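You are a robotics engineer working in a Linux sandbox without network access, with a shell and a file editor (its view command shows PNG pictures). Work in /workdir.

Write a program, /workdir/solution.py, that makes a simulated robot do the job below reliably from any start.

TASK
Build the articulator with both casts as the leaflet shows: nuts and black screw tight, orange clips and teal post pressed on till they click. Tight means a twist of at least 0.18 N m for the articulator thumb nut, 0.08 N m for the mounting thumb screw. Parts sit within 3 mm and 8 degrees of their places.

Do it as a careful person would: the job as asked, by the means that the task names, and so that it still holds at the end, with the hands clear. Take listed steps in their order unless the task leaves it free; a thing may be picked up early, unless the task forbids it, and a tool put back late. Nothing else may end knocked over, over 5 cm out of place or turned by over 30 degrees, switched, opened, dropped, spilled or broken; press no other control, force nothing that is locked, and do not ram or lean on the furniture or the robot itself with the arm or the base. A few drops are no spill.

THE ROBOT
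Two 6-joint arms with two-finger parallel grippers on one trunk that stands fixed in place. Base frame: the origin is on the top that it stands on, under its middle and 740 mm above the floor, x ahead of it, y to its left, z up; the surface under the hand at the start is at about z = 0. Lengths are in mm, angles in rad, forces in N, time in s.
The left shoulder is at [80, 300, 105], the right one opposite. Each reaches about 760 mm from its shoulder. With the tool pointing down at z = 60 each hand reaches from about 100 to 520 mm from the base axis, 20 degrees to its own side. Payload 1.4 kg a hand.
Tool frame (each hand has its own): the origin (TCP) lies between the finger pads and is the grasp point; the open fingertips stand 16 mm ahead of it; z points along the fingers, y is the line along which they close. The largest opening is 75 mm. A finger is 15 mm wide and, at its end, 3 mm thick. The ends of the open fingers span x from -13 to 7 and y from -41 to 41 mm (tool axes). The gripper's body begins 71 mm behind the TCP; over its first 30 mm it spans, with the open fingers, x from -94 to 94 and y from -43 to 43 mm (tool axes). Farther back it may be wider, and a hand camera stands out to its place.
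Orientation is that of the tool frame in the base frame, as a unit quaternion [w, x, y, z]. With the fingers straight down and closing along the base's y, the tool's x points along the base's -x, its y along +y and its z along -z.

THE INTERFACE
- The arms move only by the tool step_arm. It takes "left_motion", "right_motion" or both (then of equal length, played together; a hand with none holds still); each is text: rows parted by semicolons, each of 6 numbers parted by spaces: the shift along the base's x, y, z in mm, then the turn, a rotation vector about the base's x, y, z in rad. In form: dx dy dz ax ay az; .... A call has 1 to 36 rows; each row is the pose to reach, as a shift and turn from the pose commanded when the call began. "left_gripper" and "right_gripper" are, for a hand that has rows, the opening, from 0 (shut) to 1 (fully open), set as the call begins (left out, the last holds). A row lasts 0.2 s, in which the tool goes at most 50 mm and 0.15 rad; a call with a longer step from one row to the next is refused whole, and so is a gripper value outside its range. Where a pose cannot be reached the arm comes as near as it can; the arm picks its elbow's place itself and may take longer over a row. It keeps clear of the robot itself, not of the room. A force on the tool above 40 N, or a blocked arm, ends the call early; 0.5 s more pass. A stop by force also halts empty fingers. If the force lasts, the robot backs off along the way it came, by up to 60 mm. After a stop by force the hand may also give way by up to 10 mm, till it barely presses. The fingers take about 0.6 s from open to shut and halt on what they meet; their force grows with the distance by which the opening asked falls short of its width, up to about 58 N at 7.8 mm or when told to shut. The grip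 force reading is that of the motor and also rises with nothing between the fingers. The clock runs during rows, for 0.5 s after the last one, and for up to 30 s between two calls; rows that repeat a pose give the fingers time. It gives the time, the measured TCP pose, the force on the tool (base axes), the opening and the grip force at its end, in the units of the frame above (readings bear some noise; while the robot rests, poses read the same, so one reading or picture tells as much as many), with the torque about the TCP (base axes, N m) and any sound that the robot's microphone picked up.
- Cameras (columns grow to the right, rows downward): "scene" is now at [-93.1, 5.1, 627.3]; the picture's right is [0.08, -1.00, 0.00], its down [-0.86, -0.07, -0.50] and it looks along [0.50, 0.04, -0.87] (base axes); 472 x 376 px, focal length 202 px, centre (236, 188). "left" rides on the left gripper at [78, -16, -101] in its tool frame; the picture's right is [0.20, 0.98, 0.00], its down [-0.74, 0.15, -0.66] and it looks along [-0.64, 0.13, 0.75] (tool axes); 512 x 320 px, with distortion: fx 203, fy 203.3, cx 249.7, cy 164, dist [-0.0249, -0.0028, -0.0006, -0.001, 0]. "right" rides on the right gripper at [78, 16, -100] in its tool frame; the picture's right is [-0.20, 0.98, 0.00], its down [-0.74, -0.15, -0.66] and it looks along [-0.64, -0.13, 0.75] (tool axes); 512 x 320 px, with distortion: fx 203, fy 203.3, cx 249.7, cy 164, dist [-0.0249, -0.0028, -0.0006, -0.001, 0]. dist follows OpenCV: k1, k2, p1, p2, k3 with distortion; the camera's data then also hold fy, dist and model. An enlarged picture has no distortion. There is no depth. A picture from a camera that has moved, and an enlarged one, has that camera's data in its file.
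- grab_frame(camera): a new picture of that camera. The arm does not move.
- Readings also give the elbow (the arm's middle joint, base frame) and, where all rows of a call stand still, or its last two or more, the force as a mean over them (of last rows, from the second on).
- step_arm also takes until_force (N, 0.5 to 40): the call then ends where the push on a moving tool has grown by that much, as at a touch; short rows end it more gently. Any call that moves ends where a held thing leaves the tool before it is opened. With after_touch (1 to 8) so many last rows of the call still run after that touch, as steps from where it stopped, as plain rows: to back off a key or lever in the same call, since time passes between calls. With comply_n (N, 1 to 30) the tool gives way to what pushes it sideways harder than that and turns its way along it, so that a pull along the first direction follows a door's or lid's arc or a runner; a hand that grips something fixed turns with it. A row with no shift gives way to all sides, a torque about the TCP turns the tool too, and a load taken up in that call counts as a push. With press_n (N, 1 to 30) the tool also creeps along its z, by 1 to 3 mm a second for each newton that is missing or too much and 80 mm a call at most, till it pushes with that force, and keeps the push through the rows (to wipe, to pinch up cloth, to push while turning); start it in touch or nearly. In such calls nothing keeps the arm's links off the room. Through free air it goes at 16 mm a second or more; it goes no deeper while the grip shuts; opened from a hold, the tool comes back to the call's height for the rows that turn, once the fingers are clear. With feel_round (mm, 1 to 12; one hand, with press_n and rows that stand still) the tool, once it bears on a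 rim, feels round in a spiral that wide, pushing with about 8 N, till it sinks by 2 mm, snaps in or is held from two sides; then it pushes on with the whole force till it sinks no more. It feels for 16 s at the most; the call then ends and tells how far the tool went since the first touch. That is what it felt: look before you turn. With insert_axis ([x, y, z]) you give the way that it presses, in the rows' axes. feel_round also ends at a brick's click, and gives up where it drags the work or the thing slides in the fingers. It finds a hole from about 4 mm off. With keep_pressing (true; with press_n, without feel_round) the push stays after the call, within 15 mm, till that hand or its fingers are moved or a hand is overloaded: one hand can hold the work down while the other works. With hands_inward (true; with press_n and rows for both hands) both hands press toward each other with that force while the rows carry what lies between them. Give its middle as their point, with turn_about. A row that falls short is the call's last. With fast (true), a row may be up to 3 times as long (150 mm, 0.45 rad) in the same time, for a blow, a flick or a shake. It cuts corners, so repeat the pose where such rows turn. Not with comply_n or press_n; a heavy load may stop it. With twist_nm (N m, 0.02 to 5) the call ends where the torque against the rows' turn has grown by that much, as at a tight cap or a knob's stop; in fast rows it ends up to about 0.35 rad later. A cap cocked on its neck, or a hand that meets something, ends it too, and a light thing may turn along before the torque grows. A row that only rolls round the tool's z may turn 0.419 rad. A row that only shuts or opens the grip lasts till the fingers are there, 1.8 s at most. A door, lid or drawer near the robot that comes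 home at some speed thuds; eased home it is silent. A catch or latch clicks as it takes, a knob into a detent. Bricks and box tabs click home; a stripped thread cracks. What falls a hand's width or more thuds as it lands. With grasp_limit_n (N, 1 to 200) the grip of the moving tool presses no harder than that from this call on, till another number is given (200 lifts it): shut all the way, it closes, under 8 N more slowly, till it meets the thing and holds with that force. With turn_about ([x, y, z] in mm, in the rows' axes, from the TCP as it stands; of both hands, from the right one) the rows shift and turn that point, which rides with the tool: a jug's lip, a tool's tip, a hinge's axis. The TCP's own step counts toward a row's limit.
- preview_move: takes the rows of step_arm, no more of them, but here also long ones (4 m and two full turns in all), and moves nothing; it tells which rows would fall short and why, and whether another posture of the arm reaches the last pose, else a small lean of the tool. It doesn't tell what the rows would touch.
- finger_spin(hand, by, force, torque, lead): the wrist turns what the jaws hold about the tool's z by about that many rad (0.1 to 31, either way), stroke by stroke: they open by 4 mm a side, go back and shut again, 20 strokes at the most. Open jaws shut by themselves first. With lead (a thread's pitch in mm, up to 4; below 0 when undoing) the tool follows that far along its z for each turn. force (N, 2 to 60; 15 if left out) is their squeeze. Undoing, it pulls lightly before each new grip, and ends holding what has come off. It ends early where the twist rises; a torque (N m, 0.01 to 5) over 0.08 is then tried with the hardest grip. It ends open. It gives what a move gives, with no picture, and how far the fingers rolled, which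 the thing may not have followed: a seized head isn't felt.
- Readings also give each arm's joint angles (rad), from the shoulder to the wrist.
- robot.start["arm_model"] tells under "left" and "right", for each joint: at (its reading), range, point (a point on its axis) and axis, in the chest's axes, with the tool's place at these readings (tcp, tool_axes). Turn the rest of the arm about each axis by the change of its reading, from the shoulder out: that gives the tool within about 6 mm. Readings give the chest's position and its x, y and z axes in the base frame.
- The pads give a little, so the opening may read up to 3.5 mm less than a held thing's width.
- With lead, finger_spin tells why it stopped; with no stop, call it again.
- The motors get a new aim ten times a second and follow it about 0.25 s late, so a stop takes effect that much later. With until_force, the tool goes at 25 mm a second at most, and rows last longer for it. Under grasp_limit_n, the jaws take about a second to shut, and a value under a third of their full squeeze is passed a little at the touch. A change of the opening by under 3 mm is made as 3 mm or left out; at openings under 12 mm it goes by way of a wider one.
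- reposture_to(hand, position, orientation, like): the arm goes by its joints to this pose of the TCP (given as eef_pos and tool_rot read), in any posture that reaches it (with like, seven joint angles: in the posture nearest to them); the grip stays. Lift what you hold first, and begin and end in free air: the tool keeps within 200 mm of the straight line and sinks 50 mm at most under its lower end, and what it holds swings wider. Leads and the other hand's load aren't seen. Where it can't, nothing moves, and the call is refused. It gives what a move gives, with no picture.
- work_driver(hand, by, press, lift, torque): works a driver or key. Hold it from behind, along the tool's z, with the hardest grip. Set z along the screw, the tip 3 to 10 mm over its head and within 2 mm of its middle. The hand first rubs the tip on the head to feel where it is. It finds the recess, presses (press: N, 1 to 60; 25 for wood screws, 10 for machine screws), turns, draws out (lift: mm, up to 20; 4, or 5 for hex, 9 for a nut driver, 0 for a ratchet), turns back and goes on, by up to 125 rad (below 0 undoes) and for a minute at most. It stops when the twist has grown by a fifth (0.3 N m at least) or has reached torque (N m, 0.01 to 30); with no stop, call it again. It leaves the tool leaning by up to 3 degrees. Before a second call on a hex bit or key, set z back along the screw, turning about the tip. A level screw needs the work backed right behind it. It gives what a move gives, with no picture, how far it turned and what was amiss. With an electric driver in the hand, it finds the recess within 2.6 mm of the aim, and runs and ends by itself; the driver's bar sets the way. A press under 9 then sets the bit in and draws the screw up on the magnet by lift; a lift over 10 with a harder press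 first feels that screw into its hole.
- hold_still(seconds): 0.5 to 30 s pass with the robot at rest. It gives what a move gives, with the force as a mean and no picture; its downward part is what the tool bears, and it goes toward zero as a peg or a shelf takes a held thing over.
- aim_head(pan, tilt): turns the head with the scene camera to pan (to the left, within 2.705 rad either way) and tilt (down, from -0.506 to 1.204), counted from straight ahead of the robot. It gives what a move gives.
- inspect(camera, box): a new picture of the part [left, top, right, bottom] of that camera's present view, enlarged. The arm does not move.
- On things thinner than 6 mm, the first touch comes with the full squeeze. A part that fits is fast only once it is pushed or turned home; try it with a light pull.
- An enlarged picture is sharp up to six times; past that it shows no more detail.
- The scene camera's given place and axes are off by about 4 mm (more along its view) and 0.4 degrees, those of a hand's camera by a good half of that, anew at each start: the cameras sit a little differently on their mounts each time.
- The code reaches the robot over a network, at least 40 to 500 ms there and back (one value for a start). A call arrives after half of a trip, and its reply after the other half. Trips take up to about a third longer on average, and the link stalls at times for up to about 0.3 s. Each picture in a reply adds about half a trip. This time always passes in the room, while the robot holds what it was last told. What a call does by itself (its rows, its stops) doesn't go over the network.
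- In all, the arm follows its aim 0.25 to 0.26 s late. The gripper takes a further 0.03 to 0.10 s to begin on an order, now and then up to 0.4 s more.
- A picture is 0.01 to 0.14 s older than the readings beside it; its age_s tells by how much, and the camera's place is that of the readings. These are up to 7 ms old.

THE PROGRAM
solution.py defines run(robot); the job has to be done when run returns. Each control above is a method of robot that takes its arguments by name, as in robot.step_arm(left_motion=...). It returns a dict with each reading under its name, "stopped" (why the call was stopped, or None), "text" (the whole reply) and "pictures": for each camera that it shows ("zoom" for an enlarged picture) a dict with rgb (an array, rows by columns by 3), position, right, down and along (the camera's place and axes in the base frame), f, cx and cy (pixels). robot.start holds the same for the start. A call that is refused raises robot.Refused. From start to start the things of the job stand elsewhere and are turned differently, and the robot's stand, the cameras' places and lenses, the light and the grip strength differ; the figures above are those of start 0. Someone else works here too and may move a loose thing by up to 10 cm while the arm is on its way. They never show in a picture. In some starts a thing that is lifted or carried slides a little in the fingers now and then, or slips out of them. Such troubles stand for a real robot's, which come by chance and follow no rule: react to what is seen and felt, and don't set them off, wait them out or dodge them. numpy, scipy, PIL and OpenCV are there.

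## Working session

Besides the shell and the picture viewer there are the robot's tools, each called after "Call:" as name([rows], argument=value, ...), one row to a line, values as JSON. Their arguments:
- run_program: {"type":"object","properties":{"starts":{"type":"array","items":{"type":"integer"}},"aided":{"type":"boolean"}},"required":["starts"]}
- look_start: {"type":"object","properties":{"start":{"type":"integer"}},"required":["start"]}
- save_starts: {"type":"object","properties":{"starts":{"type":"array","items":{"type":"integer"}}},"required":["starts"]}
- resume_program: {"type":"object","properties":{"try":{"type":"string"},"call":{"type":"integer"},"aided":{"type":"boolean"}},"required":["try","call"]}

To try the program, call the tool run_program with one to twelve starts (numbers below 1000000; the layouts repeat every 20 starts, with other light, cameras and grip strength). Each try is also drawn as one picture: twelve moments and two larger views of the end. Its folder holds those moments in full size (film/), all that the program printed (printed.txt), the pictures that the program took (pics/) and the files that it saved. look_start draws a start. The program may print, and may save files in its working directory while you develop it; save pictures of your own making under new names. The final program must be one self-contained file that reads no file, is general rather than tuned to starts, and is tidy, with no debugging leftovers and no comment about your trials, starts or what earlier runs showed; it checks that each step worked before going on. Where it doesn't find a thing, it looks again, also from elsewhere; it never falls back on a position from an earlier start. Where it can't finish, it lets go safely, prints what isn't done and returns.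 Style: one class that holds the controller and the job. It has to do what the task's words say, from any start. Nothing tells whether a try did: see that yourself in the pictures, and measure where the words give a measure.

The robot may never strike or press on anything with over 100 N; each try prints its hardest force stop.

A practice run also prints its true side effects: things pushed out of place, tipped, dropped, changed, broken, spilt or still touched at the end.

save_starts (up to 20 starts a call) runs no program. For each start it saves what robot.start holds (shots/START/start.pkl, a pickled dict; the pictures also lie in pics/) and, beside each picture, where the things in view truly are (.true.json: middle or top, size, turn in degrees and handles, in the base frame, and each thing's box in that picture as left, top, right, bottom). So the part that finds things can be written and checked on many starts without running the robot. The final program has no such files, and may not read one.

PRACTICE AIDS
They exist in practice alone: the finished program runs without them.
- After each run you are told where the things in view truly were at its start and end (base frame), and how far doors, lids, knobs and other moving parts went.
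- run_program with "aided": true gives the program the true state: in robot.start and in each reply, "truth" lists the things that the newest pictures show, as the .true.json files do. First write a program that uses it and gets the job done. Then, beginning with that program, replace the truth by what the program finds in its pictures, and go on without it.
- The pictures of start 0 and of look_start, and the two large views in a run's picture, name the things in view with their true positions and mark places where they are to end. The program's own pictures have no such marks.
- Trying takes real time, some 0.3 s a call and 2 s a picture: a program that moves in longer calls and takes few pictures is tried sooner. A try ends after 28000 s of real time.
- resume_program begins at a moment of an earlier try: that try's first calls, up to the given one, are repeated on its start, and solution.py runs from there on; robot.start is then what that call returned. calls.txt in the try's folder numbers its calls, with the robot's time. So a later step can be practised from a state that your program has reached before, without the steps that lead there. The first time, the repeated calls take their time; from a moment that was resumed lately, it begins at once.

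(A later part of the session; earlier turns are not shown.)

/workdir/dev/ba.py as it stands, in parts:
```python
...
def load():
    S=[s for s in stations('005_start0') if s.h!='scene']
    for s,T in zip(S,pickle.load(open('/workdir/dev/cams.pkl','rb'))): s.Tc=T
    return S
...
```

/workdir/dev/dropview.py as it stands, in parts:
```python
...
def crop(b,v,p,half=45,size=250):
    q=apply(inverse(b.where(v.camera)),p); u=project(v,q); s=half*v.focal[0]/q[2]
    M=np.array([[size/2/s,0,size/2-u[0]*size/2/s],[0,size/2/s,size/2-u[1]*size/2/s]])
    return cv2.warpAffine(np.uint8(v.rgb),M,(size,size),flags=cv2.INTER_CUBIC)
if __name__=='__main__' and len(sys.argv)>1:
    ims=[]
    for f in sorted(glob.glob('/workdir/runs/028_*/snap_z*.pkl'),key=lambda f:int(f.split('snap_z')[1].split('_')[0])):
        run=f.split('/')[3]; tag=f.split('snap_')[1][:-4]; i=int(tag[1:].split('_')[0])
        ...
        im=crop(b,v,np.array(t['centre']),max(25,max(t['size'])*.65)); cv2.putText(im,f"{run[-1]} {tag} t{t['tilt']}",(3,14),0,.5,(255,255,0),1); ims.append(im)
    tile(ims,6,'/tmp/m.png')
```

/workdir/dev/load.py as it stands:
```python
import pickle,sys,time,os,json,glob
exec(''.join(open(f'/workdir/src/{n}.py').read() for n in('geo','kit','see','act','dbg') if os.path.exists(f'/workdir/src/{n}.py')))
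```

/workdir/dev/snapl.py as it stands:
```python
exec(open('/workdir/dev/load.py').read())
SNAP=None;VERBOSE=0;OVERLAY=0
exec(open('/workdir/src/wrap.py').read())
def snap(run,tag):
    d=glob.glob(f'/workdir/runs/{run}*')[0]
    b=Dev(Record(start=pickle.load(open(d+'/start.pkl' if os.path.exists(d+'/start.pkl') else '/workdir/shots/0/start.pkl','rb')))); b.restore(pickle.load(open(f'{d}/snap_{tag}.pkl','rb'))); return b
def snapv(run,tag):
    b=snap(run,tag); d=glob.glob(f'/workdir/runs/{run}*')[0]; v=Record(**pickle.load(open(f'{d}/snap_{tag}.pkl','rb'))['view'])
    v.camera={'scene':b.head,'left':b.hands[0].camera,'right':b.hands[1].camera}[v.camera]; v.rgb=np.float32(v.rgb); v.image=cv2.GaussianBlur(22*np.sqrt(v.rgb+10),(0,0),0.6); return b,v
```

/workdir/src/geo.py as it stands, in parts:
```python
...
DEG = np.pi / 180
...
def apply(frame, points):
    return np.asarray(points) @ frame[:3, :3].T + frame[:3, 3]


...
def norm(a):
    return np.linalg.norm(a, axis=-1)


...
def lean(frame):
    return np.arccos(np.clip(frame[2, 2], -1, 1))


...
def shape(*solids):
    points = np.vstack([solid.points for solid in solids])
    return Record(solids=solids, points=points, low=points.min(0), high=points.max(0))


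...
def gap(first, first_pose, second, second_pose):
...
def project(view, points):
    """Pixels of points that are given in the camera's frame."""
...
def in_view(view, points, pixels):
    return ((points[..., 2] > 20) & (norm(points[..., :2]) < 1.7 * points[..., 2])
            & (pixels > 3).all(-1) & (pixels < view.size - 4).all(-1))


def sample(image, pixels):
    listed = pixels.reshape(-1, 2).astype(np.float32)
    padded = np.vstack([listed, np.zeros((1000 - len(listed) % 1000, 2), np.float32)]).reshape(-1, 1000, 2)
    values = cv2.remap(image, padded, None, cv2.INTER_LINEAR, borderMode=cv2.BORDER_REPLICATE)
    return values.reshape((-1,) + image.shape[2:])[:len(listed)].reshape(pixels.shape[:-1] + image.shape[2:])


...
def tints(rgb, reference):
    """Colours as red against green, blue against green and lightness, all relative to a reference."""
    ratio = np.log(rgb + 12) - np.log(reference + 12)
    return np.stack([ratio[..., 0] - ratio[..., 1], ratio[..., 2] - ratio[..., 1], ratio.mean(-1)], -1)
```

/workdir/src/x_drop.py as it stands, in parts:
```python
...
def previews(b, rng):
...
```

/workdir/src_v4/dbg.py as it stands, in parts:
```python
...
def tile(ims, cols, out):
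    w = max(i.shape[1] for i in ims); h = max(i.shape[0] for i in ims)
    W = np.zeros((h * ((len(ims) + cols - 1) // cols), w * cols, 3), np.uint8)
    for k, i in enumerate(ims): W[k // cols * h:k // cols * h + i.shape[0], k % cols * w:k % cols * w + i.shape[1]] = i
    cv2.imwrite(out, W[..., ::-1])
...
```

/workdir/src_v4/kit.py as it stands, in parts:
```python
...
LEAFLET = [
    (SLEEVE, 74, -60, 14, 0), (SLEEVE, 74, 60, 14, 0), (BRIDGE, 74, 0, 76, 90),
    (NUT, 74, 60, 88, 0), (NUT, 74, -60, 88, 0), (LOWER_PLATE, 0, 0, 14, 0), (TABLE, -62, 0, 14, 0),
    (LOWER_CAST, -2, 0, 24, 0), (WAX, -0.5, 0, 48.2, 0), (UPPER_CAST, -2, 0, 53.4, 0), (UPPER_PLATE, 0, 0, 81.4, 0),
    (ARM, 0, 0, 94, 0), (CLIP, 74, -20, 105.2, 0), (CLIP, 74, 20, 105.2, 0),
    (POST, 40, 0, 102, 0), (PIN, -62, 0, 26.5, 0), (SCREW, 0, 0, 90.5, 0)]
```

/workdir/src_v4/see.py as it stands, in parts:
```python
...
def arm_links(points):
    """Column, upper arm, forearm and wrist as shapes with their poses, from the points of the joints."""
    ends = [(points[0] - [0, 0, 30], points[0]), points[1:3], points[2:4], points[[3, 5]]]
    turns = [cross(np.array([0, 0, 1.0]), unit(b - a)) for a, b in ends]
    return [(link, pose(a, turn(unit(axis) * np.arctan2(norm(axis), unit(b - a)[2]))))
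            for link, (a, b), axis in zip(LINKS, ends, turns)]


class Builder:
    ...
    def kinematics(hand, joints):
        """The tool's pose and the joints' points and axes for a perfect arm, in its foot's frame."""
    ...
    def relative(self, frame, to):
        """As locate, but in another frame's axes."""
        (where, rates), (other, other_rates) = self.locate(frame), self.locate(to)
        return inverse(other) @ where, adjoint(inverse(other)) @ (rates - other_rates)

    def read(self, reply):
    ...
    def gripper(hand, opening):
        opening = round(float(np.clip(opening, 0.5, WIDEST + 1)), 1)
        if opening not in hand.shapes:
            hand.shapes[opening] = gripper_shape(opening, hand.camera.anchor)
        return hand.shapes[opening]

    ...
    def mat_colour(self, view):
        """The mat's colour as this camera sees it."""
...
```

Call:
run_program(starts=[6,7,8,9,10,11], aided=true)

```text
start 6: the program ran to its end; ended at 599 s after 439 calls; force stops 1, the hardest at 44 N; side effects: none; picture: runs/029_start6/film.png
truly, at the start (base frame, mm): column sleeve middle [286.0, 215.0, 39.0], turned -90.0 degrees; column sleeve middle [286.0, 265.0, 39.0], turned -90.0 degrees; hinge bridge middle [233.0, 315.0, 26.0], turned 0.0 degrees; pin table middle [266.0, -395.0, 14.0], turned -90.0 degrees; lower mounting plate middle [186.0, -220.0, 16.0], turned -90.0 degrees; lower study cast middle [184.0, -310.0, 22.0], turned -90.0 degrees; upper study cast middle [270.0, -315.0, 25.0], turned -90.0 degrees; upper mounting plate middle [274.0, -225.0, 14.0], turned -90.0 degrees; upper arm middle [236.0, 385.0, 23.0], turned -90.0 degrees; incisal pin middle [191.0, 460.0, 56.0], turned -90.0 degrees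; articulator thumb nut middle [344.0, -240.0, 16.0], turned -90.0 degrees; hinge clip middle [231.0, 210.0, 15.0], turned -90.0 degrees; articulator thumb nut middle [344.0, -305.0, 16.0], turned -90.0 degrees; hinge clip middle [231.0, 262.0, 15.0], turned -90.0 degrees; rest post middle [176.0, 230.0, 22.0], turned -90.0 degrees; jaw leaflet middle [551.0, 255.0, 133.0], turned -90.0 degrees
truly, at the end (base frame, mm): column sleeve middle [286.0, 214.0, 39.0], turned -88.0 degrees; column sleeve middle [287.0, 268.0, 40.0], turned -89.0 degrees; hinge bridge middle [249.0, 281.0, 55.0], turned -41.0 degrees; pin table middle [210.0, -105.0, 14.0], turned -27.0 degrees; lower mounting plate middle [185.0, -220.0, 16.0], turned -90.0 degrees; lower study cast middle [184.0, -310.0, 22.0], turned -90.0 degrees; wax bite middle [182.0, -398.0, 13.0], turned -90.0 degrees; upper study cast middle [231.0, -237.0, 25.0], turned -73.0 degrees; upper mounting plate middle [274.0, -225.0, 14.0], turned -90.0 degrees; upper arm middle [238.0, 243.0, 32.0], turned -79.0 degrees; articulator thumb nut middle [344.0, -240.0, 16.0], turned -90.0 degrees; hinge clip middle [247.0, 182.0, 15.0], turned -90.0 degrees; articulator thumb nut middle [344.0, -305.0, 16.0], turned -90.0 degrees; hinge clip middle [231.0, 262.0, 15.0], turned -90.0 degrees; mounting thumb screw middle [236.0, 460.0, 32.0], turned -90.0 degrees; rest post middle [220.0, 178.0, 16.0], turned -154.0 degrees
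                                                                                                                                                                                                                                                                                                                                                                                                                                                                                                                                                                                                                                                                                                                                                                                                                                                                                                                                                                                                                                                                                                                                                                                                                                                                                                                                                                                                                                                                                                                                                                                                                                                                                                                                                                                                                                                                                                                                                                                                                                                                                                                                                                                                                                                                                                                                                                                                                                                                                                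                                                          
real clock 04:30:11
real time 452 cpu 54

start 7: the program ran to its end; ended at 709 s after 461 calls; force stops 0; side effects: none; picture: runs/029_start7/film.png
truly, at the start (base frame, mm): column sleeve middle [286.0, 215.0, 39.0], turned -90.0 degrees; column sleeve middle [286.0, 265.0, 39.0], turned -90.0 degrees; hinge bridge middle [233.0, 315.0, 26.0], turned 0.0 degrees; pin table middle [266.0, -395.0, 14.0], turned -90.0 degrees; lower mounting plate middle [186.0, -220.0, 16.0], turned -90.0 degrees; lower study cast middle [184.0, -310.0, 22.0], turned -90.0 degrees; upper study cast middle [270.0, -315.0, 25.0], turned -90.0 degrees; upper mounting plate middle [274.0, -225.0, 14.0], turned -90.0 degrees; upper arm middle [236.0, 385.0, 23.0], turned -90.0 degrees; incisal pin middle [191.0, 460.0, 56.0], turned -90.0 degrees; articulator thumb nut middle [344.0, -240.0, 16.0], turned -90.0 degrees; hinge clip middle [231.0, 210.0, 15.0], turned -90.0 degrees; articulator thumb nut middle [344.0, -305.0, 16.0], turned -90.0 degrees; hinge clip middle [231.0, 262.0, 15.0], turned -90.0 degrees; jaw leaflet middle [551.0, 255.0, 133.0], turned -90.0 degrees; articulator leaflet middle [553.0, -202.0, 133.0], turned -87.0 degrees
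truly, at the end (base frame, mm): column sleeve middle [291.0, 174.0, 39.0], turned -97.0 degrees; column sleeve middle [346.0, 211.0, 18.0], turned -92.0 degrees; hinge bridge middle [233.0, 315.0, 26.0], turned 0.0 degrees; pin table middle [197.0, -34.0, 14.0], turned -12.0 degrees; lower mounting plate middle [186.0, -220.0, 16.0], turned -90.0 degrees; lower study cast middle [184.0, -310.0, 22.0], turned -90.0 degrees; wax bite middle [182.0, -398.0, 13.0], turned -90.0 degrees; upper study cast middle [251.0, -149.0, 25.0], turned -89.0 degrees; upper mounting plate middle [253.0, -109.0, 32.0], turned -83.0 degrees; upper arm middle [251.0, 344.0, 16.0], turned -91.0 degrees; incisal pin middle [121.0, 195.0, 10.0], turned 93.0 degrees; articulator thumb nut middle [344.0, -240.0, 16.0], turned -90.0 degrees; hinge clip middle [231.0, 210.0, 15.0], turned -90.0 degrees; articulator thumb nut middle [344.0, -305.0, 16.0], turned -90.0 degrees; hinge clip middle [231.0, 262.0, 15.0], turned -90.0 degrees; mounting thumb screw middle [238.0, 396.0, 21.0], turned -108.0 degrees
                                                                                                                                                                                                                                                                                                                                                                                                                                                                                                                                                                                                                                                                                                                                                                                                                                                                                                                                                                                                                                                                                                                                                                                                                                                                                                                                                   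                                                                                                                                                                                                                                                                                                                                                                                                                                                                                                                                                                                                                                                                                                                                                                                                                                                                                                                                                                                                                                                                                                                                                                                                       
real clock 04:31:07
real time 497 cpu 61

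start 8: the program ran to its end; ended at 657 s after 448 calls; force stops 0; side effects: none; picture: runs/029_start8/film.png
truly, at the start (base frame, mm): column sleeve middle [286.0, 215.0, 39.0], turned -90.0 degrees; column sleeve middle [286.0, 265.0, 39.0], turned -90.0 degrees; hinge bridge middle [233.0, 315.0, 26.0], turned 0.0 degrees; pin table middle [266.0, -395.0, 14.0], turned -90.0 degrees; lower mounting plate middle [186.0, -220.0, 16.0], turned -90.0 degrees; lower study cast middle [184.0, -310.0, 22.0], turned -90.0 degrees; upper study cast middle [270.0, -315.0, 25.0], turned -90.0 degrees; upper mounting plate middle [274.0, -225.0, 14.0], turned -90.0 degrees; upper arm middle [236.0, 385.0, 23.0], turned -90.0 degrees; incisal pin middle [191.0, 460.0, 56.0], turned -90.0 degrees; articulator thumb nut middle [344.0, -240.0, 16.0], turned -90.0 degrees; hinge clip middle [231.0, 210.0, 15.0], turned -90.0 degrees; articulator thumb nut middle [344.0, -305.0, 16.0], turned -90.0 degrees; hinge clip middle [231.0, 262.0, 15.0], turned -90.0 degrees; rest post middle [176.0, 230.0, 22.0], turned -90.0 degrees; articulator leaflet middle [526.0, -231.0, 133.0], turned -94.0 degrees
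truly, at the end (base frame, mm): column sleeve middle [248.0, 160.0, 28.0], turned 24.0 degrees; column sleeve middle [445.0, 224.0, 10.0], turned 0.0 degrees; hinge bridge middle [278.0, 206.0, 30.0], turned -24.0 degrees; pin table middle [209.0, -107.0, 14.0], turned -36.0 degrees; lower mounting plate middle [186.0, -220.0, 16.0], turned -90.0 degrees; lower study cast middle [184.0, -310.0, 22.0], turned -90.0 degrees; wax bite middle [182.0, -398.0, 13.0], turned -90.0 degrees; upper study cast middle [270.0, -315.0, 25.0], turned -90.0 degrees; upper mounting plate middle [274.0, -225.0, 14.0], turned -90.0 degrees; upper arm middle [249.0, 290.0, 16.0], turned -90.0 degrees; incisal pin middle [229.0, 307.0, 21.0], turned -51.0 degrees; articulator thumb nut middle [344.0, -240.0, 16.0], turned -90.0 degrees; hinge clip middle [226.0, 201.0, 15.0], turned -116.0 degrees; articulator thumb nut middle [322.0, -93.0, 16.0], turned -61.0 degrees; hinge clip middle [232.0, 263.0, 16.0], turned -88.0 degrees; mounting thumb screw middle [276.0, 327.0, 21.0], turned 80.0 degrees
                                                                                                                                                                                                                                                                                                                                                                                                                                                                                                                                                                                                                                                                                                                                                                                                                                                                                                                                                                                                                                                                                                                                                                                                                                                                                                                                                    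                                                                                                                                                                                                                                                                                                                                                                                                                                                                                                                                                                                                                                                                                                                                                                                                                                                                                                                                                                                                                                                                                                                                                                                                      
real clock 04:30:55
real time 496 cpu 54

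start 9: the program ran to its end; ended at 690 s after 460 calls; force stops 0; side effects: none; picture: runs/029_start9/film.png
truly, at the start (base frame, mm): column sleeve middle [286.0, 215.0, 39.0], turned -90.0 degrees; column sleeve middle [286.0, 265.0, 39.0], turned -90.0 degrees; hinge bridge middle [233.0, 315.0, 26.0], turned 0.0 degrees; pin table middle [266.0, -395.0, 14.0], turned -90.0 degrees; lower mounting plate middle [186.0, -220.0, 16.0], turned -90.0 degrees; lower study cast middle [184.0, -310.0, 22.0], turned -90.0 degrees; upper study cast middle [270.0, -315.0, 25.0], turned -90.0 degrees; upper mounting plate middle [274.0, -225.0, 14.0], turned -90.0 degrees; upper arm middle [236.0, 385.0, 23.0], turned -90.0 degrees; incisal pin middle [191.0, 460.0, 56.0], turned -90.0 degrees; articulator thumb nut middle [344.0, -240.0, 16.0], turned -90.0 degrees; hinge clip middle [231.0, 210.0, 15.0], turned -90.0 degrees; articulator thumb nut middle [344.0, -305.0, 16.0], turned -90.0 degrees; hinge clip middle [231.0, 262.0, 15.0], turned -90.0 degrees; rest post middle [176.0, 230.0, 22.0], turned -90.0 degrees; jaw leaflet middle [551.0, 255.0, 133.0], turned -90.0 degrees
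truly, at the end (base frame, mm): column sleeve middle [286.0, 215.0, 39.0], turned -90.0 degrees; column sleeve middle [286.0, 268.0, 40.0], turned -90.0 degrees; hinge bridge middle [233.0, 315.0, 26.0], turned 0.0 degrees; pin table middle [214.0, -192.0, 22.0], turned 174.0 degrees; lower mounting plate middle [200.0, -222.0, 16.0], turned -90.0 degrees; lower study cast middle [217.0, -63.0, 22.0], turned -88.0 degrees; wax bite middle [241.0, -263.0, 13.0], turned 145.0 degrees; upper study cast middle [270.0, -315.0, 25.0], turned -90.0 degrees; upper mounting plate middle [274.0, -225.0, 14.0], turned -90.0 degrees; upper arm middle [238.0, 247.0, 32.0], turned -86.0 degrees; articulator thumb nut middle [344.0, -240.0, 16.0], turned -90.0 degrees; hinge clip middle [236.0, 195.0, 15.0], turned -90.0 degrees; articulator thumb nut middle [323.0, -117.0, 16.0], turned -62.0 degrees; hinge clip middle [215.0, 285.0, 16.0], turned -109.0 degrees; mounting thumb screw middle [236.0, 460.0, 32.0], turned -90.0 degrees; rest post middle [169.0, 157.0, 16.0], turned -5.0 degrees
                                                                                                                                                                                                                                                                                                                                                                                                                                                                                                                                                                                                                                                                                                                                                                                                                                                                                                                                                                                                                                                                                                                                                                                                                                                                                                                                                     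                                                                                                                                                                                                                                                                                                                                                                                                                                                                                                                                                                                                                                                                                                                                                                                                                                                                                                                                                                                                                                                                                                                                                                                                     
real clock 04:30:59
real time 499 cpu 55

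start 10: the program ran to its end; ended at 644 s after 453 calls; force stops 0; side effects: none; picture: runs/029_start10/film.png
truly, at the start (base frame, mm): column sleeve middle [286.0, 215.0, 39.0], turned -90.0 degrees; column sleeve middle [286.0, 265.0, 39.0], turned -90.0 degrees; hinge bridge middle [233.0, 315.0, 26.0], turned 0.0 degrees; pin table middle [266.0, -395.0, 14.0], turned -90.0 degrees; lower mounting plate middle [186.0, -220.0, 16.0], turned -90.0 degrees; lower study cast middle [184.0, -310.0, 22.0], turned -90.0 degrees; upper study cast middle [270.0, -315.0, 25.0], turned -90.0 degrees; upper mounting plate middle [274.0, -225.0, 14.0], turned -90.0 degrees; upper arm middle [236.0, 385.0, 23.0], turned -90.0 degrees; incisal pin middle [191.0, 460.0, 56.0], turned -90.0 degrees; articulator thumb nut middle [344.0, -240.0, 16.0], turned -90.0 degrees; hinge clip middle [231.0, 210.0, 15.0], turned -90.0 degrees; articulator thumb nut middle [344.0, -305.0, 16.0], turned -90.0 degrees; hinge clip middle [231.0, 262.0, 15.0], turned -90.0 degrees; rest post middle [176.0, 230.0, 22.0], turned -90.0 degrees; jaw leaflet middle [551.0, 255.0, 133.0], turned -90.0 degrees
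truly, at the end (base frame, mm): column sleeve middle [286.0, 215.0, 39.0], turned -91.0 degrees; column sleeve middle [286.0, 265.0, 39.0], turned -90.0 degrees; hinge bridge middle [276.0, 173.0, 38.0], turned -68.0 degrees; pin table middle [266.0, -395.0, 14.0], turned -90.0 degrees; lower mounting plate middle [216.0, -9.0, 21.0], turned -89.0 degrees; lower study cast middle [184.0, -310.0, 22.0], turned -90.0 degrees; wax bite middle [215.0, -61.0, 20.0], turned -96.0 degrees; upper study cast middle [266.0, -247.0, 25.0], turned -96.0 degrees; upper mounting plate middle [256.0, -91.0, 14.0], turned -90.0 degrees; upper arm middle [253.0, 355.0, 22.0], turned -90.0 degrees; incisal pin middle [209.0, 330.0, 14.0], turned -99.0 degrees; articulator thumb nut middle [344.0, -240.0, 16.0], turned -90.0 degrees; hinge clip middle [212.0, 149.0, 16.0], turned -52.0 degrees; articulator thumb nut middle [344.0, -305.0, 16.0], turned -90.0 degrees; hinge clip middle [231.0, 175.0, 16.0], turned -117.0 degrees; mounting thumb screw middle [236.0, 460.0, 32.0], turned -90.0 degrees
                                                                                                                                                                                                                                                                                                                                                                                                                                                                                                                                                                                                                                                                                                                                                                                                                                                                                                                                                                                                                                                                                                                                                                                                                                                                                                                                                   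                                                                                                                                                                                                                                                                                                                                                                                                                                                                                                                                                                                                                                                                                                                                                                                                                                                                                                                                                                                                                                                                                                                                                                                                       
real clock 04:31:17
real time 508 cpu 50

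start 11: the program ran to its end; ended at 709 s after 480 calls; force stops 0; side effects: none; picture: runs/029_start11/film.png
truly, at the start (base frame, mm): column sleeve middle [286.0, 215.0, 39.0], turned -90.0 degrees; column sleeve middle [286.0, 265.0, 39.0], turned -90.0 degrees; hinge bridge middle [233.0, 315.0, 26.0], turned 0.0 degrees; pin table middle [266.0, -395.0, 14.0], turned -90.0 degrees; lower mounting plate middle [186.0, -220.0, 16.0], turned -90.0 degrees; lower study cast middle [184.0, -310.0, 22.0], turned -90.0 degrees; upper study cast middle [270.0, -315.0, 25.0], turned -90.0 degrees; upper mounting plate middle [274.0, -225.0, 14.0], turned -90.0 degrees; upper arm middle [236.0, 385.0, 23.0], turned -90.0 degrees; incisal pin middle [191.0, 460.0, 56.0], turned -90.0 degrees; articulator thumb nut middle [344.0, -240.0, 16.0], turned -90.0 degrees; hinge clip middle [231.0, 210.0, 15.0], turned -90.0 degrees; articulator thumb nut middle [344.0, -305.0, 16.0], turned -90.0 degrees; hinge clip middle [231.0, 262.0, 15.0], turned -90.0 degrees; rest post middle [176.0, 230.0, 22.0], turned -90.0 degrees; jaw leaflet middle [551.0, 255.0, 133.0], turned -90.0 degrees
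truly, at the end (base frame, mm): column sleeve middle [348.0, 87.0, 27.0], turned 119.0 degrees; column sleeve middle [303.0, 191.0, 39.0], turned -101.0 degrees; hinge bridge middle [233.0, 315.0, 26.0], turned 0.0 degrees; pin table middle [238.0, -223.0, 14.0], turned -57.0 degrees; lower mounting plate middle [186.0, -220.0, 16.0], turned -90.0 degrees; lower study cast middle [221.0, -15.0, 28.0], turned -90.0 degrees; wax bite middle [215.0, -61.0, 13.0], turned -90.0 degrees; upper study cast middle [270.0, -315.0, 25.0], turned -90.0 degrees; upper mounting plate middle [318.0, -150.0, 14.0], turned -76.0 degrees; upper arm middle [236.0, 385.0, 23.0], turned -90.0 degrees; incisal pin middle [193.0, 345.0, 27.0], turned 172.0 degrees; articulator thumb nut middle [344.0, -240.0, 16.0], turned -90.0 degrees; hinge clip middle [248.0, 180.0, 15.0], turned -90.0 degrees; articulator thumb nut middle [323.0, -90.0, 16.0], turned -60.0 degrees; hinge clip middle [231.0, 262.0, 15.0], turned -90.0 degrees; mounting thumb screw middle [236.0, 460.0, 32.0], turned -90.0 degrees
                                                                                                                                                                                                                                                                                                                                                                                                                                                                                                                                                                                                                                                                                                                                                                                                                                                                                                                                                                                                                                                                                                                                                                                                                                                                                                                                                     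                                                                                                                                                                                                                                                                                                                                                                                                                                                                                                                                                                                                                                                                                                                                                                                                                                                                                                                                                                                                                                                                                                                                                                                                     
real clock 04:31:06
real time 507 cpu 65
```

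```bash
cd /workdir && python3 - <<'EOF'
import pickle,glob,re,collections,numpy as np
P=[p for f in glob.glob('runs/029_*/previews.pkl') for p in pickle.load(open(f,'rb'))]
print(len(P))
c=collections.Counter(re.sub(r'[-\d.]+','#',p[4])[:260] for p in P)
for k,n in c.most_common(6): print(n,repr(k))
EOF
grep -h -E "trouble|force" runs/029_*/printed.txt | cut -c1-200 | head
```

```text
1080
530 'every row is in reach'
207 "left hand would fall short: row # (row #: the arm would meet the robot's body; short by # mm and # rad; no clear posture reaches the last pose from here; it does with the tool turned by [#, #, #] rad about the base axes)"
195 "right hand would fall short: row # (row #: the arm would meet the robot's body; short by # mm and # rad; no clear posture reaches the last pose from here; it does with the tool turned by [#, #, #] rad about the base axes)"
91 "left hand would fall short: row # (row #: the arm would meet the robot's body; short by # mm and # rad; no clear posture reaches the last pose from here)"
53 "right hand would fall short: row # (row #: the arm would meet the robot's body; short by # mm and # rad; no clear posture reaches the last pose from here)"
1 "right hand would fall short: row #, # (row #: the arm would meet the robot's body; short by # mm and # rad; no clear posture reaches the last pose from here)"
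[428 583s] step_arm {'stopped': 'stopped in row 4 (right hand): the force on the tool passed its limit at 44 N (the readings are from after the stop); the commanded pose is now the measured one', 'sto
```

```bash
cd /workdir && cat > /tmp/t.py <<'EOF'
exec(open('/workdir/dev/snapl.py').read())
b=snap('027_start28','7')
P=[p for f in glob.glob('runs/029_*/previews.pkl') for p in pickle.load(open(f,'rb'))]
R=[]
for name,w,j,g,t in P:
    h=b.hands[name=='right']; T,pts,_=b.kinematics(h,j); L=arm_links(pts); body=b.gripper(h,w)
    R.append((name=='right','every' in t,g,gap(body,T,*L[0]),gap(body,T,*L[1]),norm(T[:2,3]),T[2,3]+h.foot.anchor[2,3],j[5],180-lean(T)/DEG,j[1],j[2]))
R=np.array(R,float)
for side in (0,1):
    r=R[R[:,0]==side]
    print([(g,round(r[(r[:,2]>=g)&(r[:,2]<g+3),1].mean(),2)) for g in range(-22,8,3)])
print('fails with highest gap'); print(R[R[:,1]==0][np.argsort(-R[R[:,1]==0][:,2])[:12]])
ok=R[:,1]==1
for c in (3,4):
    m=(R[:,c]-(15 if c==3 else 2))==R[:,2]; print(c,m.sum(),[(g,round(ok[m&(R[:,2]>=g)&(R[:,2]<g+3)].mean(),2)) for g in range(-22,8,3) if (m&(R[:,2]>=g)&(R[:,2]<g+3)).any()])
pickle.dump((P,R),open('/tmp/prev.pkl','wb'))
EOF
python3 /tmp/t.py 2>&1 | sed 's/np.float64//g'; grep -B6 -A3 "44 N" runs/029_start6/printed.txt | cut -c1-200
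```

```text
[(-22, (0.0)), (-19, (0.0)), (-16, (0.06)), (-13, (0.2)), (-10, (0.28)), (-7, (0.54)), (-4, (0.75)), (-1, (0.96)), (2, (1.0)), (5, (1.0))]
[(-22, (0.0)), (-19, (0.0)), (-16, (0.04)), (-13, (0.12)), (-10, (0.25)), (-7, (0.52)), (-4, (0.93)), (-1, (1.0)), (2, (1.0)), (5, (1.0))]
fails with highest gap
[[  0.     0.     1.12  17.7    3.08  87.95 120.95   0.43   1.82  -0.6    2.25]
 [  0.     0.    -0.2   16.37   1.83  93.23  86.7   -0.51   1.64  -0.59   2.39]
 [  0.     0.    -1.1   13.79   1.08  98.45  93.01   0.58   1.14  -0.58   2.36]
 [  0.     0.    -1.18  23.75   0.7  116.72  60.58  -0.54   3.78  -0.44   2.42]
 [  0.     0.    -1.37  13.71   1.76  80.45 116.82   0.37   5.47  -0.7    2.3 ]
 [  0.     0.    -1.39  19.65   0.43 103.7   63.37  -0.56   3.24  -0.51   2.44]
 [  0.     0.    -1.65  14.97   0.44  85.75  87.75   0.44   1.45  -0.62   2.4 ]
 [  1.     0.    -1.79  13.17   2.87  85.88 115.97   0.93  10.38  -0.73   2.31]
 [  1.     0.    -1.83  13.23   1.87  83.63 115.55  -0.59   2.04  -0.59   2.28]
 [  0.     0.    -1.9   13.14   1.43  92.26  58.72   0.4    5.42  -0.67   2.52]
 [  0.     0.    -2.07  12.79   0.84 118.76  93.37   1.48   1.37  -0.67   2.4 ]
 [  1.     0.    -2.58  12.41   0.54  92.2   90.35   1.29   1.39  -0.73   2.42]]
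3 0 []
4 0 []
[394 514s]   pic r 838  [ 0.  0.  0. -0. -0. -0.] thu4:94 upp11:43 rig:92  
[397 520s] grip pin table (7) right yaw -30 tilt 15 cost 4.8 2.0s take seat
[407 537s] grasp True 31.1 tool miss [ 0.23 -0.02 -1.87] at [ 261.9 -393.5    8.1   -0.3   -0.     0.3]
[410 544s] plan right [np.float64(3.2), np.float64(0.4), np.float64(2.0)]
[420 567s] DROP pin table (7) [ 207. -106.   47.] [([210.0, -105.0, 14.0], 0)]
[420 567s] grip lower plate (6) right yaw 75 tilt 15 cost 5.4 1.3s take seat
[428 583s] step_arm {'stopped': 'stopped in row 4 (right hand): the force on the tool passed its limit at 44 N (the readings are from after the stop); the commanded pose is now the measured one', 'sto
[429 584s] step_arm {'stops so far': '1, the hardest at 44 N'}
[430 587s] step_arm {'stops so far': '1, the hardest at 44 N'}
[432 589s] step_arm {'stops so far': '1, the hardest at 44 N'}
[433 597s] step_arm {'stops so far': '1, the hardest at 44 N'}
[434 598s] step_arm {'stops so far': '1, the hardest at 44 N'}
[436 598s]   pic s 804  [ 0. -0.  0. -0. -0.  0.] mat:97 bas:88 sle1:46 sle2:27 cli14:40  
                                                                                                                                                                                                        
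real clock 04:30:11
```

```bash
cd /workdir && cat > /tmp/t.py <<'EOF'
exec(open('/workdir/dev/snapl.py').read())
b=snap('027_start28','7'); P,R=pickle.load(open('/tmp/prev.pkl','rb')); ok=R[:,1]==1
F=[]
for name,w,j,g,t in P:
    h=b.hands[name=='right']; T,pts,_=b.kinematics(h,j); L=arm_links(pts); S=b.gripper(h,w).solids
    F.append([gap(shape(*s),T,*l) for s in (S[:6],S[6:7],S[7:]) for l in L[:2]])
F=np.array(F); m=np.array([15,2]*3,float)
def err(m): 
    p=(F-m).min(1)>0; return 3*(p&~ok).sum()+(~p&ok).sum()
for it in range(6):
    for k in range(6):
        c=np.arange(-20,25,.5); e=[err(np.r_[m[:k],v,m[k+1:]]) for v in c]; m[k]=np.median(c[np.array(e)==min(e)])
p=(F-m).min(1)>0; print(m,(p&~ok).sum(),(~p&ok).sum(), np.bincount((F-m).argmin(1)))
g=(F-m).min(1); print([(x,round(float(ok[(g>=x)&(g<x+2)].mean()),2)) for x in range(-12,8,2)])
EOF
python3 /tmp/t.py
```

```text
[  6.5    2.25   9.5  -10.5    6.    -3.  ] 14 84 [ 30 508  50   0 132 360]
[(-12, 0.0), (-10, 0.03), (-8, 0.15), (-6, 0.21), (-4, 0.31), (-2, 0.44), (0, 0.87), (2, 0.94), (4, 0.99), (6, 1.0)]
```

```bash
cd /workdir && cat > dev/cases.py <<'EOF'
exec(open('/workdir/dev/dropview.py').read().split("if __name__")[0])
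def cases(runs='029'):
    out=[]
    for d in sorted(glob.glob(f'/workdir/runs/{runs}_*'),key=lambda d:int(d.split('start')[1])):
        run=d.split('/')[-1]; G={}
        for f in glob.glob(d+'/snap_z*.pkl'):
            tag=f.split('snap_')[1][:-4]; i,a,n=map(int,tag[1:].split('_')); G.setdefault((i,a),[]).append(n)
        L=[(int(l[1:].split()[0]),l) for l in open(d+'/printed.txt') if ' DROP ' in l]
        for (i,a),ns in sorted(G.items(),key=lambda kv:kv[1]):
            ns=sorted(ns); l=[l for n,l in L if n==ns[-1]]
            if not l: continue
            l=l[0]; tr=eval(l[l.index('] [')+2:]); pt=np.array(l[l.index(') [')+3:l.index('] [')].split(),float)
            out.append(Record(run=run,i=i,a=a,z=[f'z{i}_{a}_{n}' for n in ns],w=[f'w{i}_{a}_{n-1}' for n in ns],point=np.r_[pt[:2],18],true=np.array(tr[0][0]) if tr else None,tilt=tr[0][1] if tr else None,name=LEAFLET[i][0].name))
    return out
EOF
cat > /tmp/t.py <<'EOF'
exec(open('/workdir/dev/cases.py').read())
C=cases(); ims=[]
print('; '.join(f"{k} {c.name[:9]} d{int(norm(c.true[:2]-c.point[:2]))} z{int(c.true[2])} t{c.tilt} v{len(c.z)}" if c.true is not None else f'{k} {c.name} ?' for k,c in enumerate(C)))
for k,c in enumerate(C):
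    if c.true is None or norm(c.true[:2]-c.point[:2])>40 or c.i not in (2,11,15) : continue
    for tag in c.z[:2]:
        b,v=snapv(c.run,tag); im=crop(b,v,c.true,85 if c.i<12 else 60); cv2.putText(im,f"{k} t{c.tilt}",(3,14),0,.5,(255,255,0),1); ims.append(im)
tile(ims,6,'/tmp/m.png')
EOF
python3 /tmp/t.py
```

```text
0 post d19 z16 t90 v3; 1 upper arm d19 z32 t90 v3; 2 upper cas d18 z32 t29 v3; 3 bridge d47 z55 t36 v3; 4 bridge d3 z55 t36 v3; 5 incisal p d50 z10 t93 v3; 6 incisal p d10 z10 t93 v3; 7 clip d5 z15 t0 v3; 8 pin table d3 z14 t0 v3; 9 upper arm d6 z16 t0 v3; 10 upper cas d5 z25 t0 v3; 11 incisal p d57 z10 t93 v3; 12 incisal p d1 z10 t93 v3; 13 post d16 z16 t90 v3; 14 thumb scr d4 z21 t0 v3; 15 sleeve d3 z39 t0 v3; 16 sleeve d36 z39 t0 v3; 17 upper pla d26 z32 t46 v3; 18 pin table d6 z14 t0 v3; 19 incisal p d4 z26 t90 v3; 20 pin table d2 z14 t0 v3; 21 sleeve d1 z39 t0 v3; 22 sleeve d41 z27 t108 v3; 23 sleeve d12 z27 t108 v3; 24 bridge d14 z37 t39 v3; 25 thumb scr d4 z36 t0 v3; 26 upper arm d2 z16 t0 v3; 27 thumb nut d3 z16 t0 v3; 28 wax bite d53 z13 t180 v3; 29 wax bite d2 z13 t180 v3; 30 clip d3 z15 t0 v3; 31 pin table d49 z21 t152 v3; 32 pin table d8 z21 t152 v3; 33 clip d53 z15 t0 v3; 34 clip d7 z15 t0 v3; 35 lower cas d7 z22 t0 v3; 36 thumb nut d5 z16 t0 v3; 37 upper arm d2 z32 t57 v3; 38 upper arm d23 z22 t12 v3; 39 upper pla d2 z14 t0 v3; 40 wax bite d2 z19 t16 v3; 41 clip d3 z29 t0 v3; 42 bridge d6 z75 t46 v3; 43 incisal p d31 z14 t87 v3; 44 clip d24 z69 t134 v3; 45 lower pla d2 z21 t11 v3; 46 upper cas d6 z25 t0 v3; 47 incisal p d48 z27 t89 v3; 48 incisal p d11 z27 t89 v3; 49 sleeve d58 z27 t108 v3; 50 sleeve d3 z27 t108 v3; 51 pin table d10 z14 t0 v3; 52 clip d4 z15 t0 v3; 53 wax bite d4 z13 t0 v3; 54 thumb nut d7 z16 t0 v3; 55 post d4 z36 t0 v3; 56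 sleeve d21 z39 t0 v3; 57 lower cas d5 z28 t13 v3
```

View /tmp/m.png

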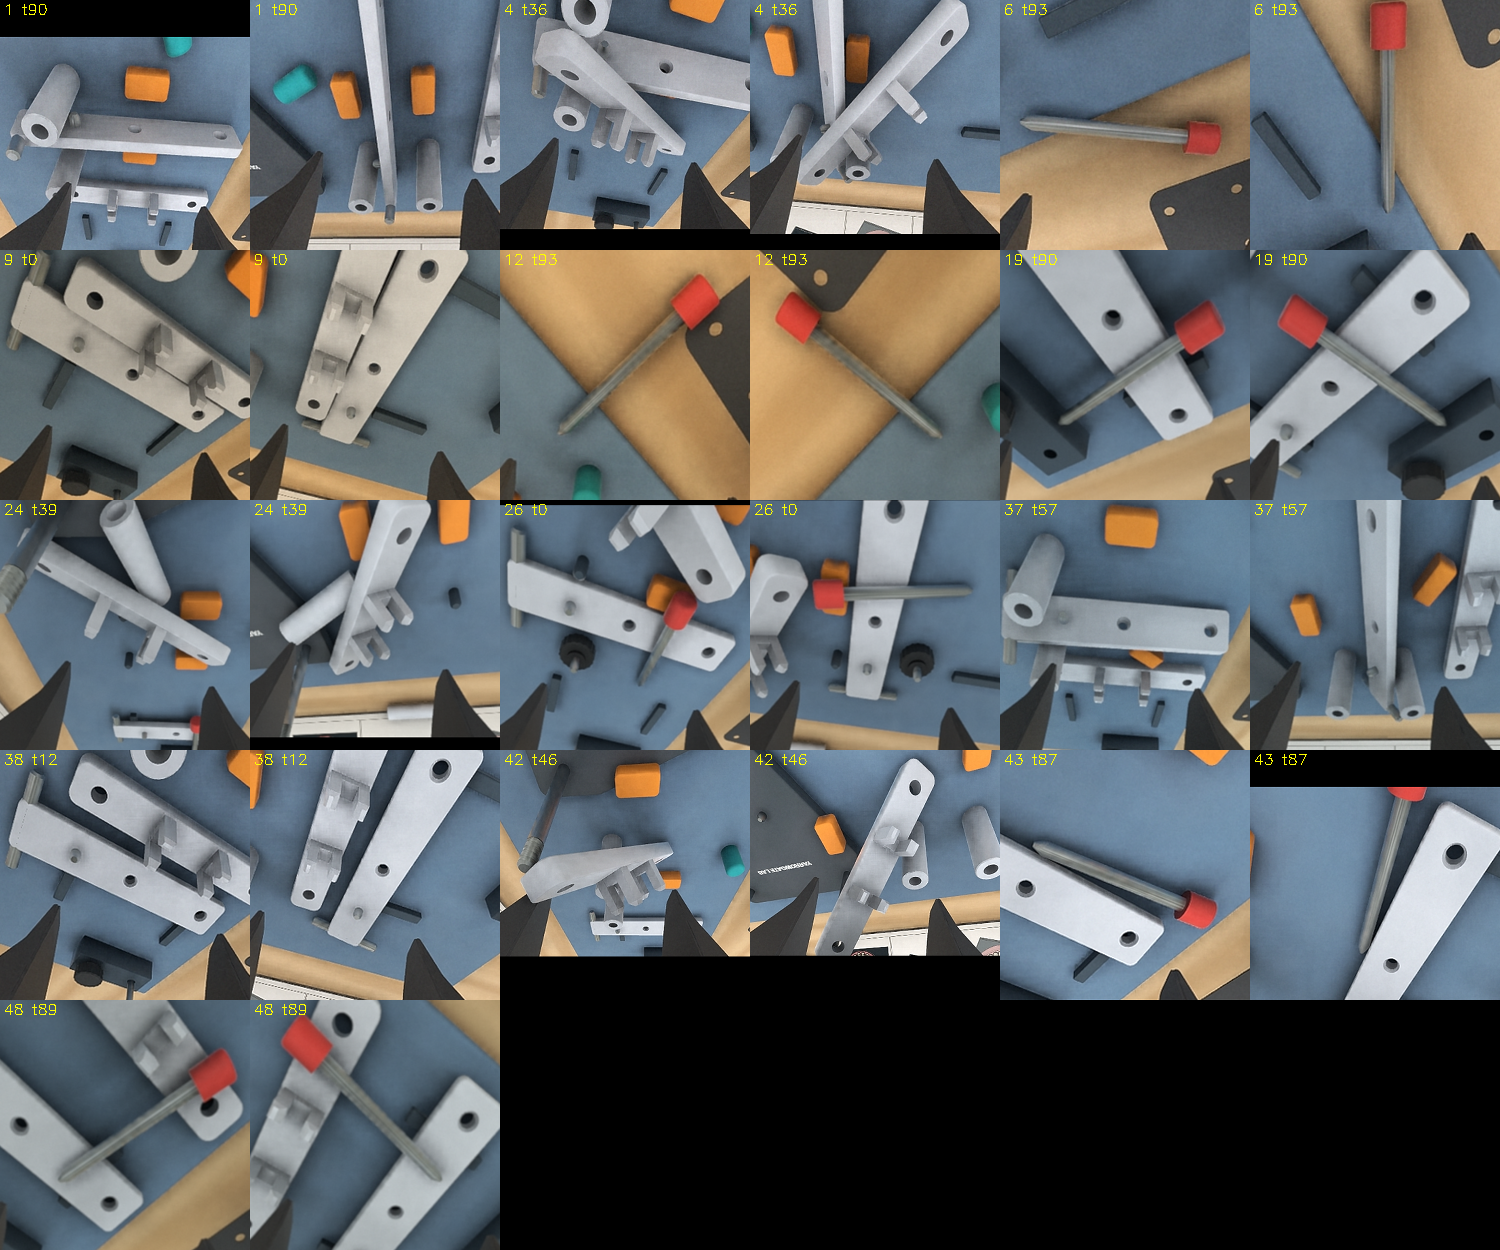

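```bash
cd /workdir && cat > /tmp/t.py <<'EOF'
exec(open('/workdir/dev/cases.py').read())
C=cases(); ims=[]
for k in (29,53,40,32,0,13,17,45,2):
    c=C[k]
    for tag in c.z[:2]:
        b,v=snapv(c.run,tag); im=crop(b,v,c.true,38 if c.i not in (6,14) else 24); cv2.putText(im,f"{k} t{c.tilt}",(3,14),0,.5,(255,255,0),1); ims.append(im)
tile(ims,6,'/tmp/m.png')
# wood tints
for k in (6,12,27,36,54):
    c=C[k]; b,v=snapv(c.run,c.w[1]); ref=b.mat_colour(v)
    P=apply(b.relative(b.mat,v.camera)[0],np.c_[np.full(200,135.),np.linspace(-450,450,200),np.full(200,-8)]); u=project(v,P); ok=in_view(v,P,u)
    t=tints(sample(v.rgb,u[ok]),ref); print(np.percentile(t,[10,50,90],axis=0).T.round(2).tolist())
EOF
python3 /tmp/t.py
```

```text
[[0.19, 0.35, 0.37], [-0.44, -0.41, -0.15], [-0.69, 0.22, 0.29]]
[[0.21, 0.32, 0.36], [-0.42, -0.35, -0.18], [-1.1, 0.25, 0.32]]
[[0.18, 0.34, 0.35], [-0.43, -0.41, -0.16], [-0.76, 0.12, 0.23]]
[[0.2, 0.34, 0.35], [-0.43, -0.4, -0.2], [-0.18, 0.18, 0.24]]
[[0.2, 0.35, 0.36], [-0.41, -0.4, -0.15], [-0.52, 0.22, 0.26]]
```

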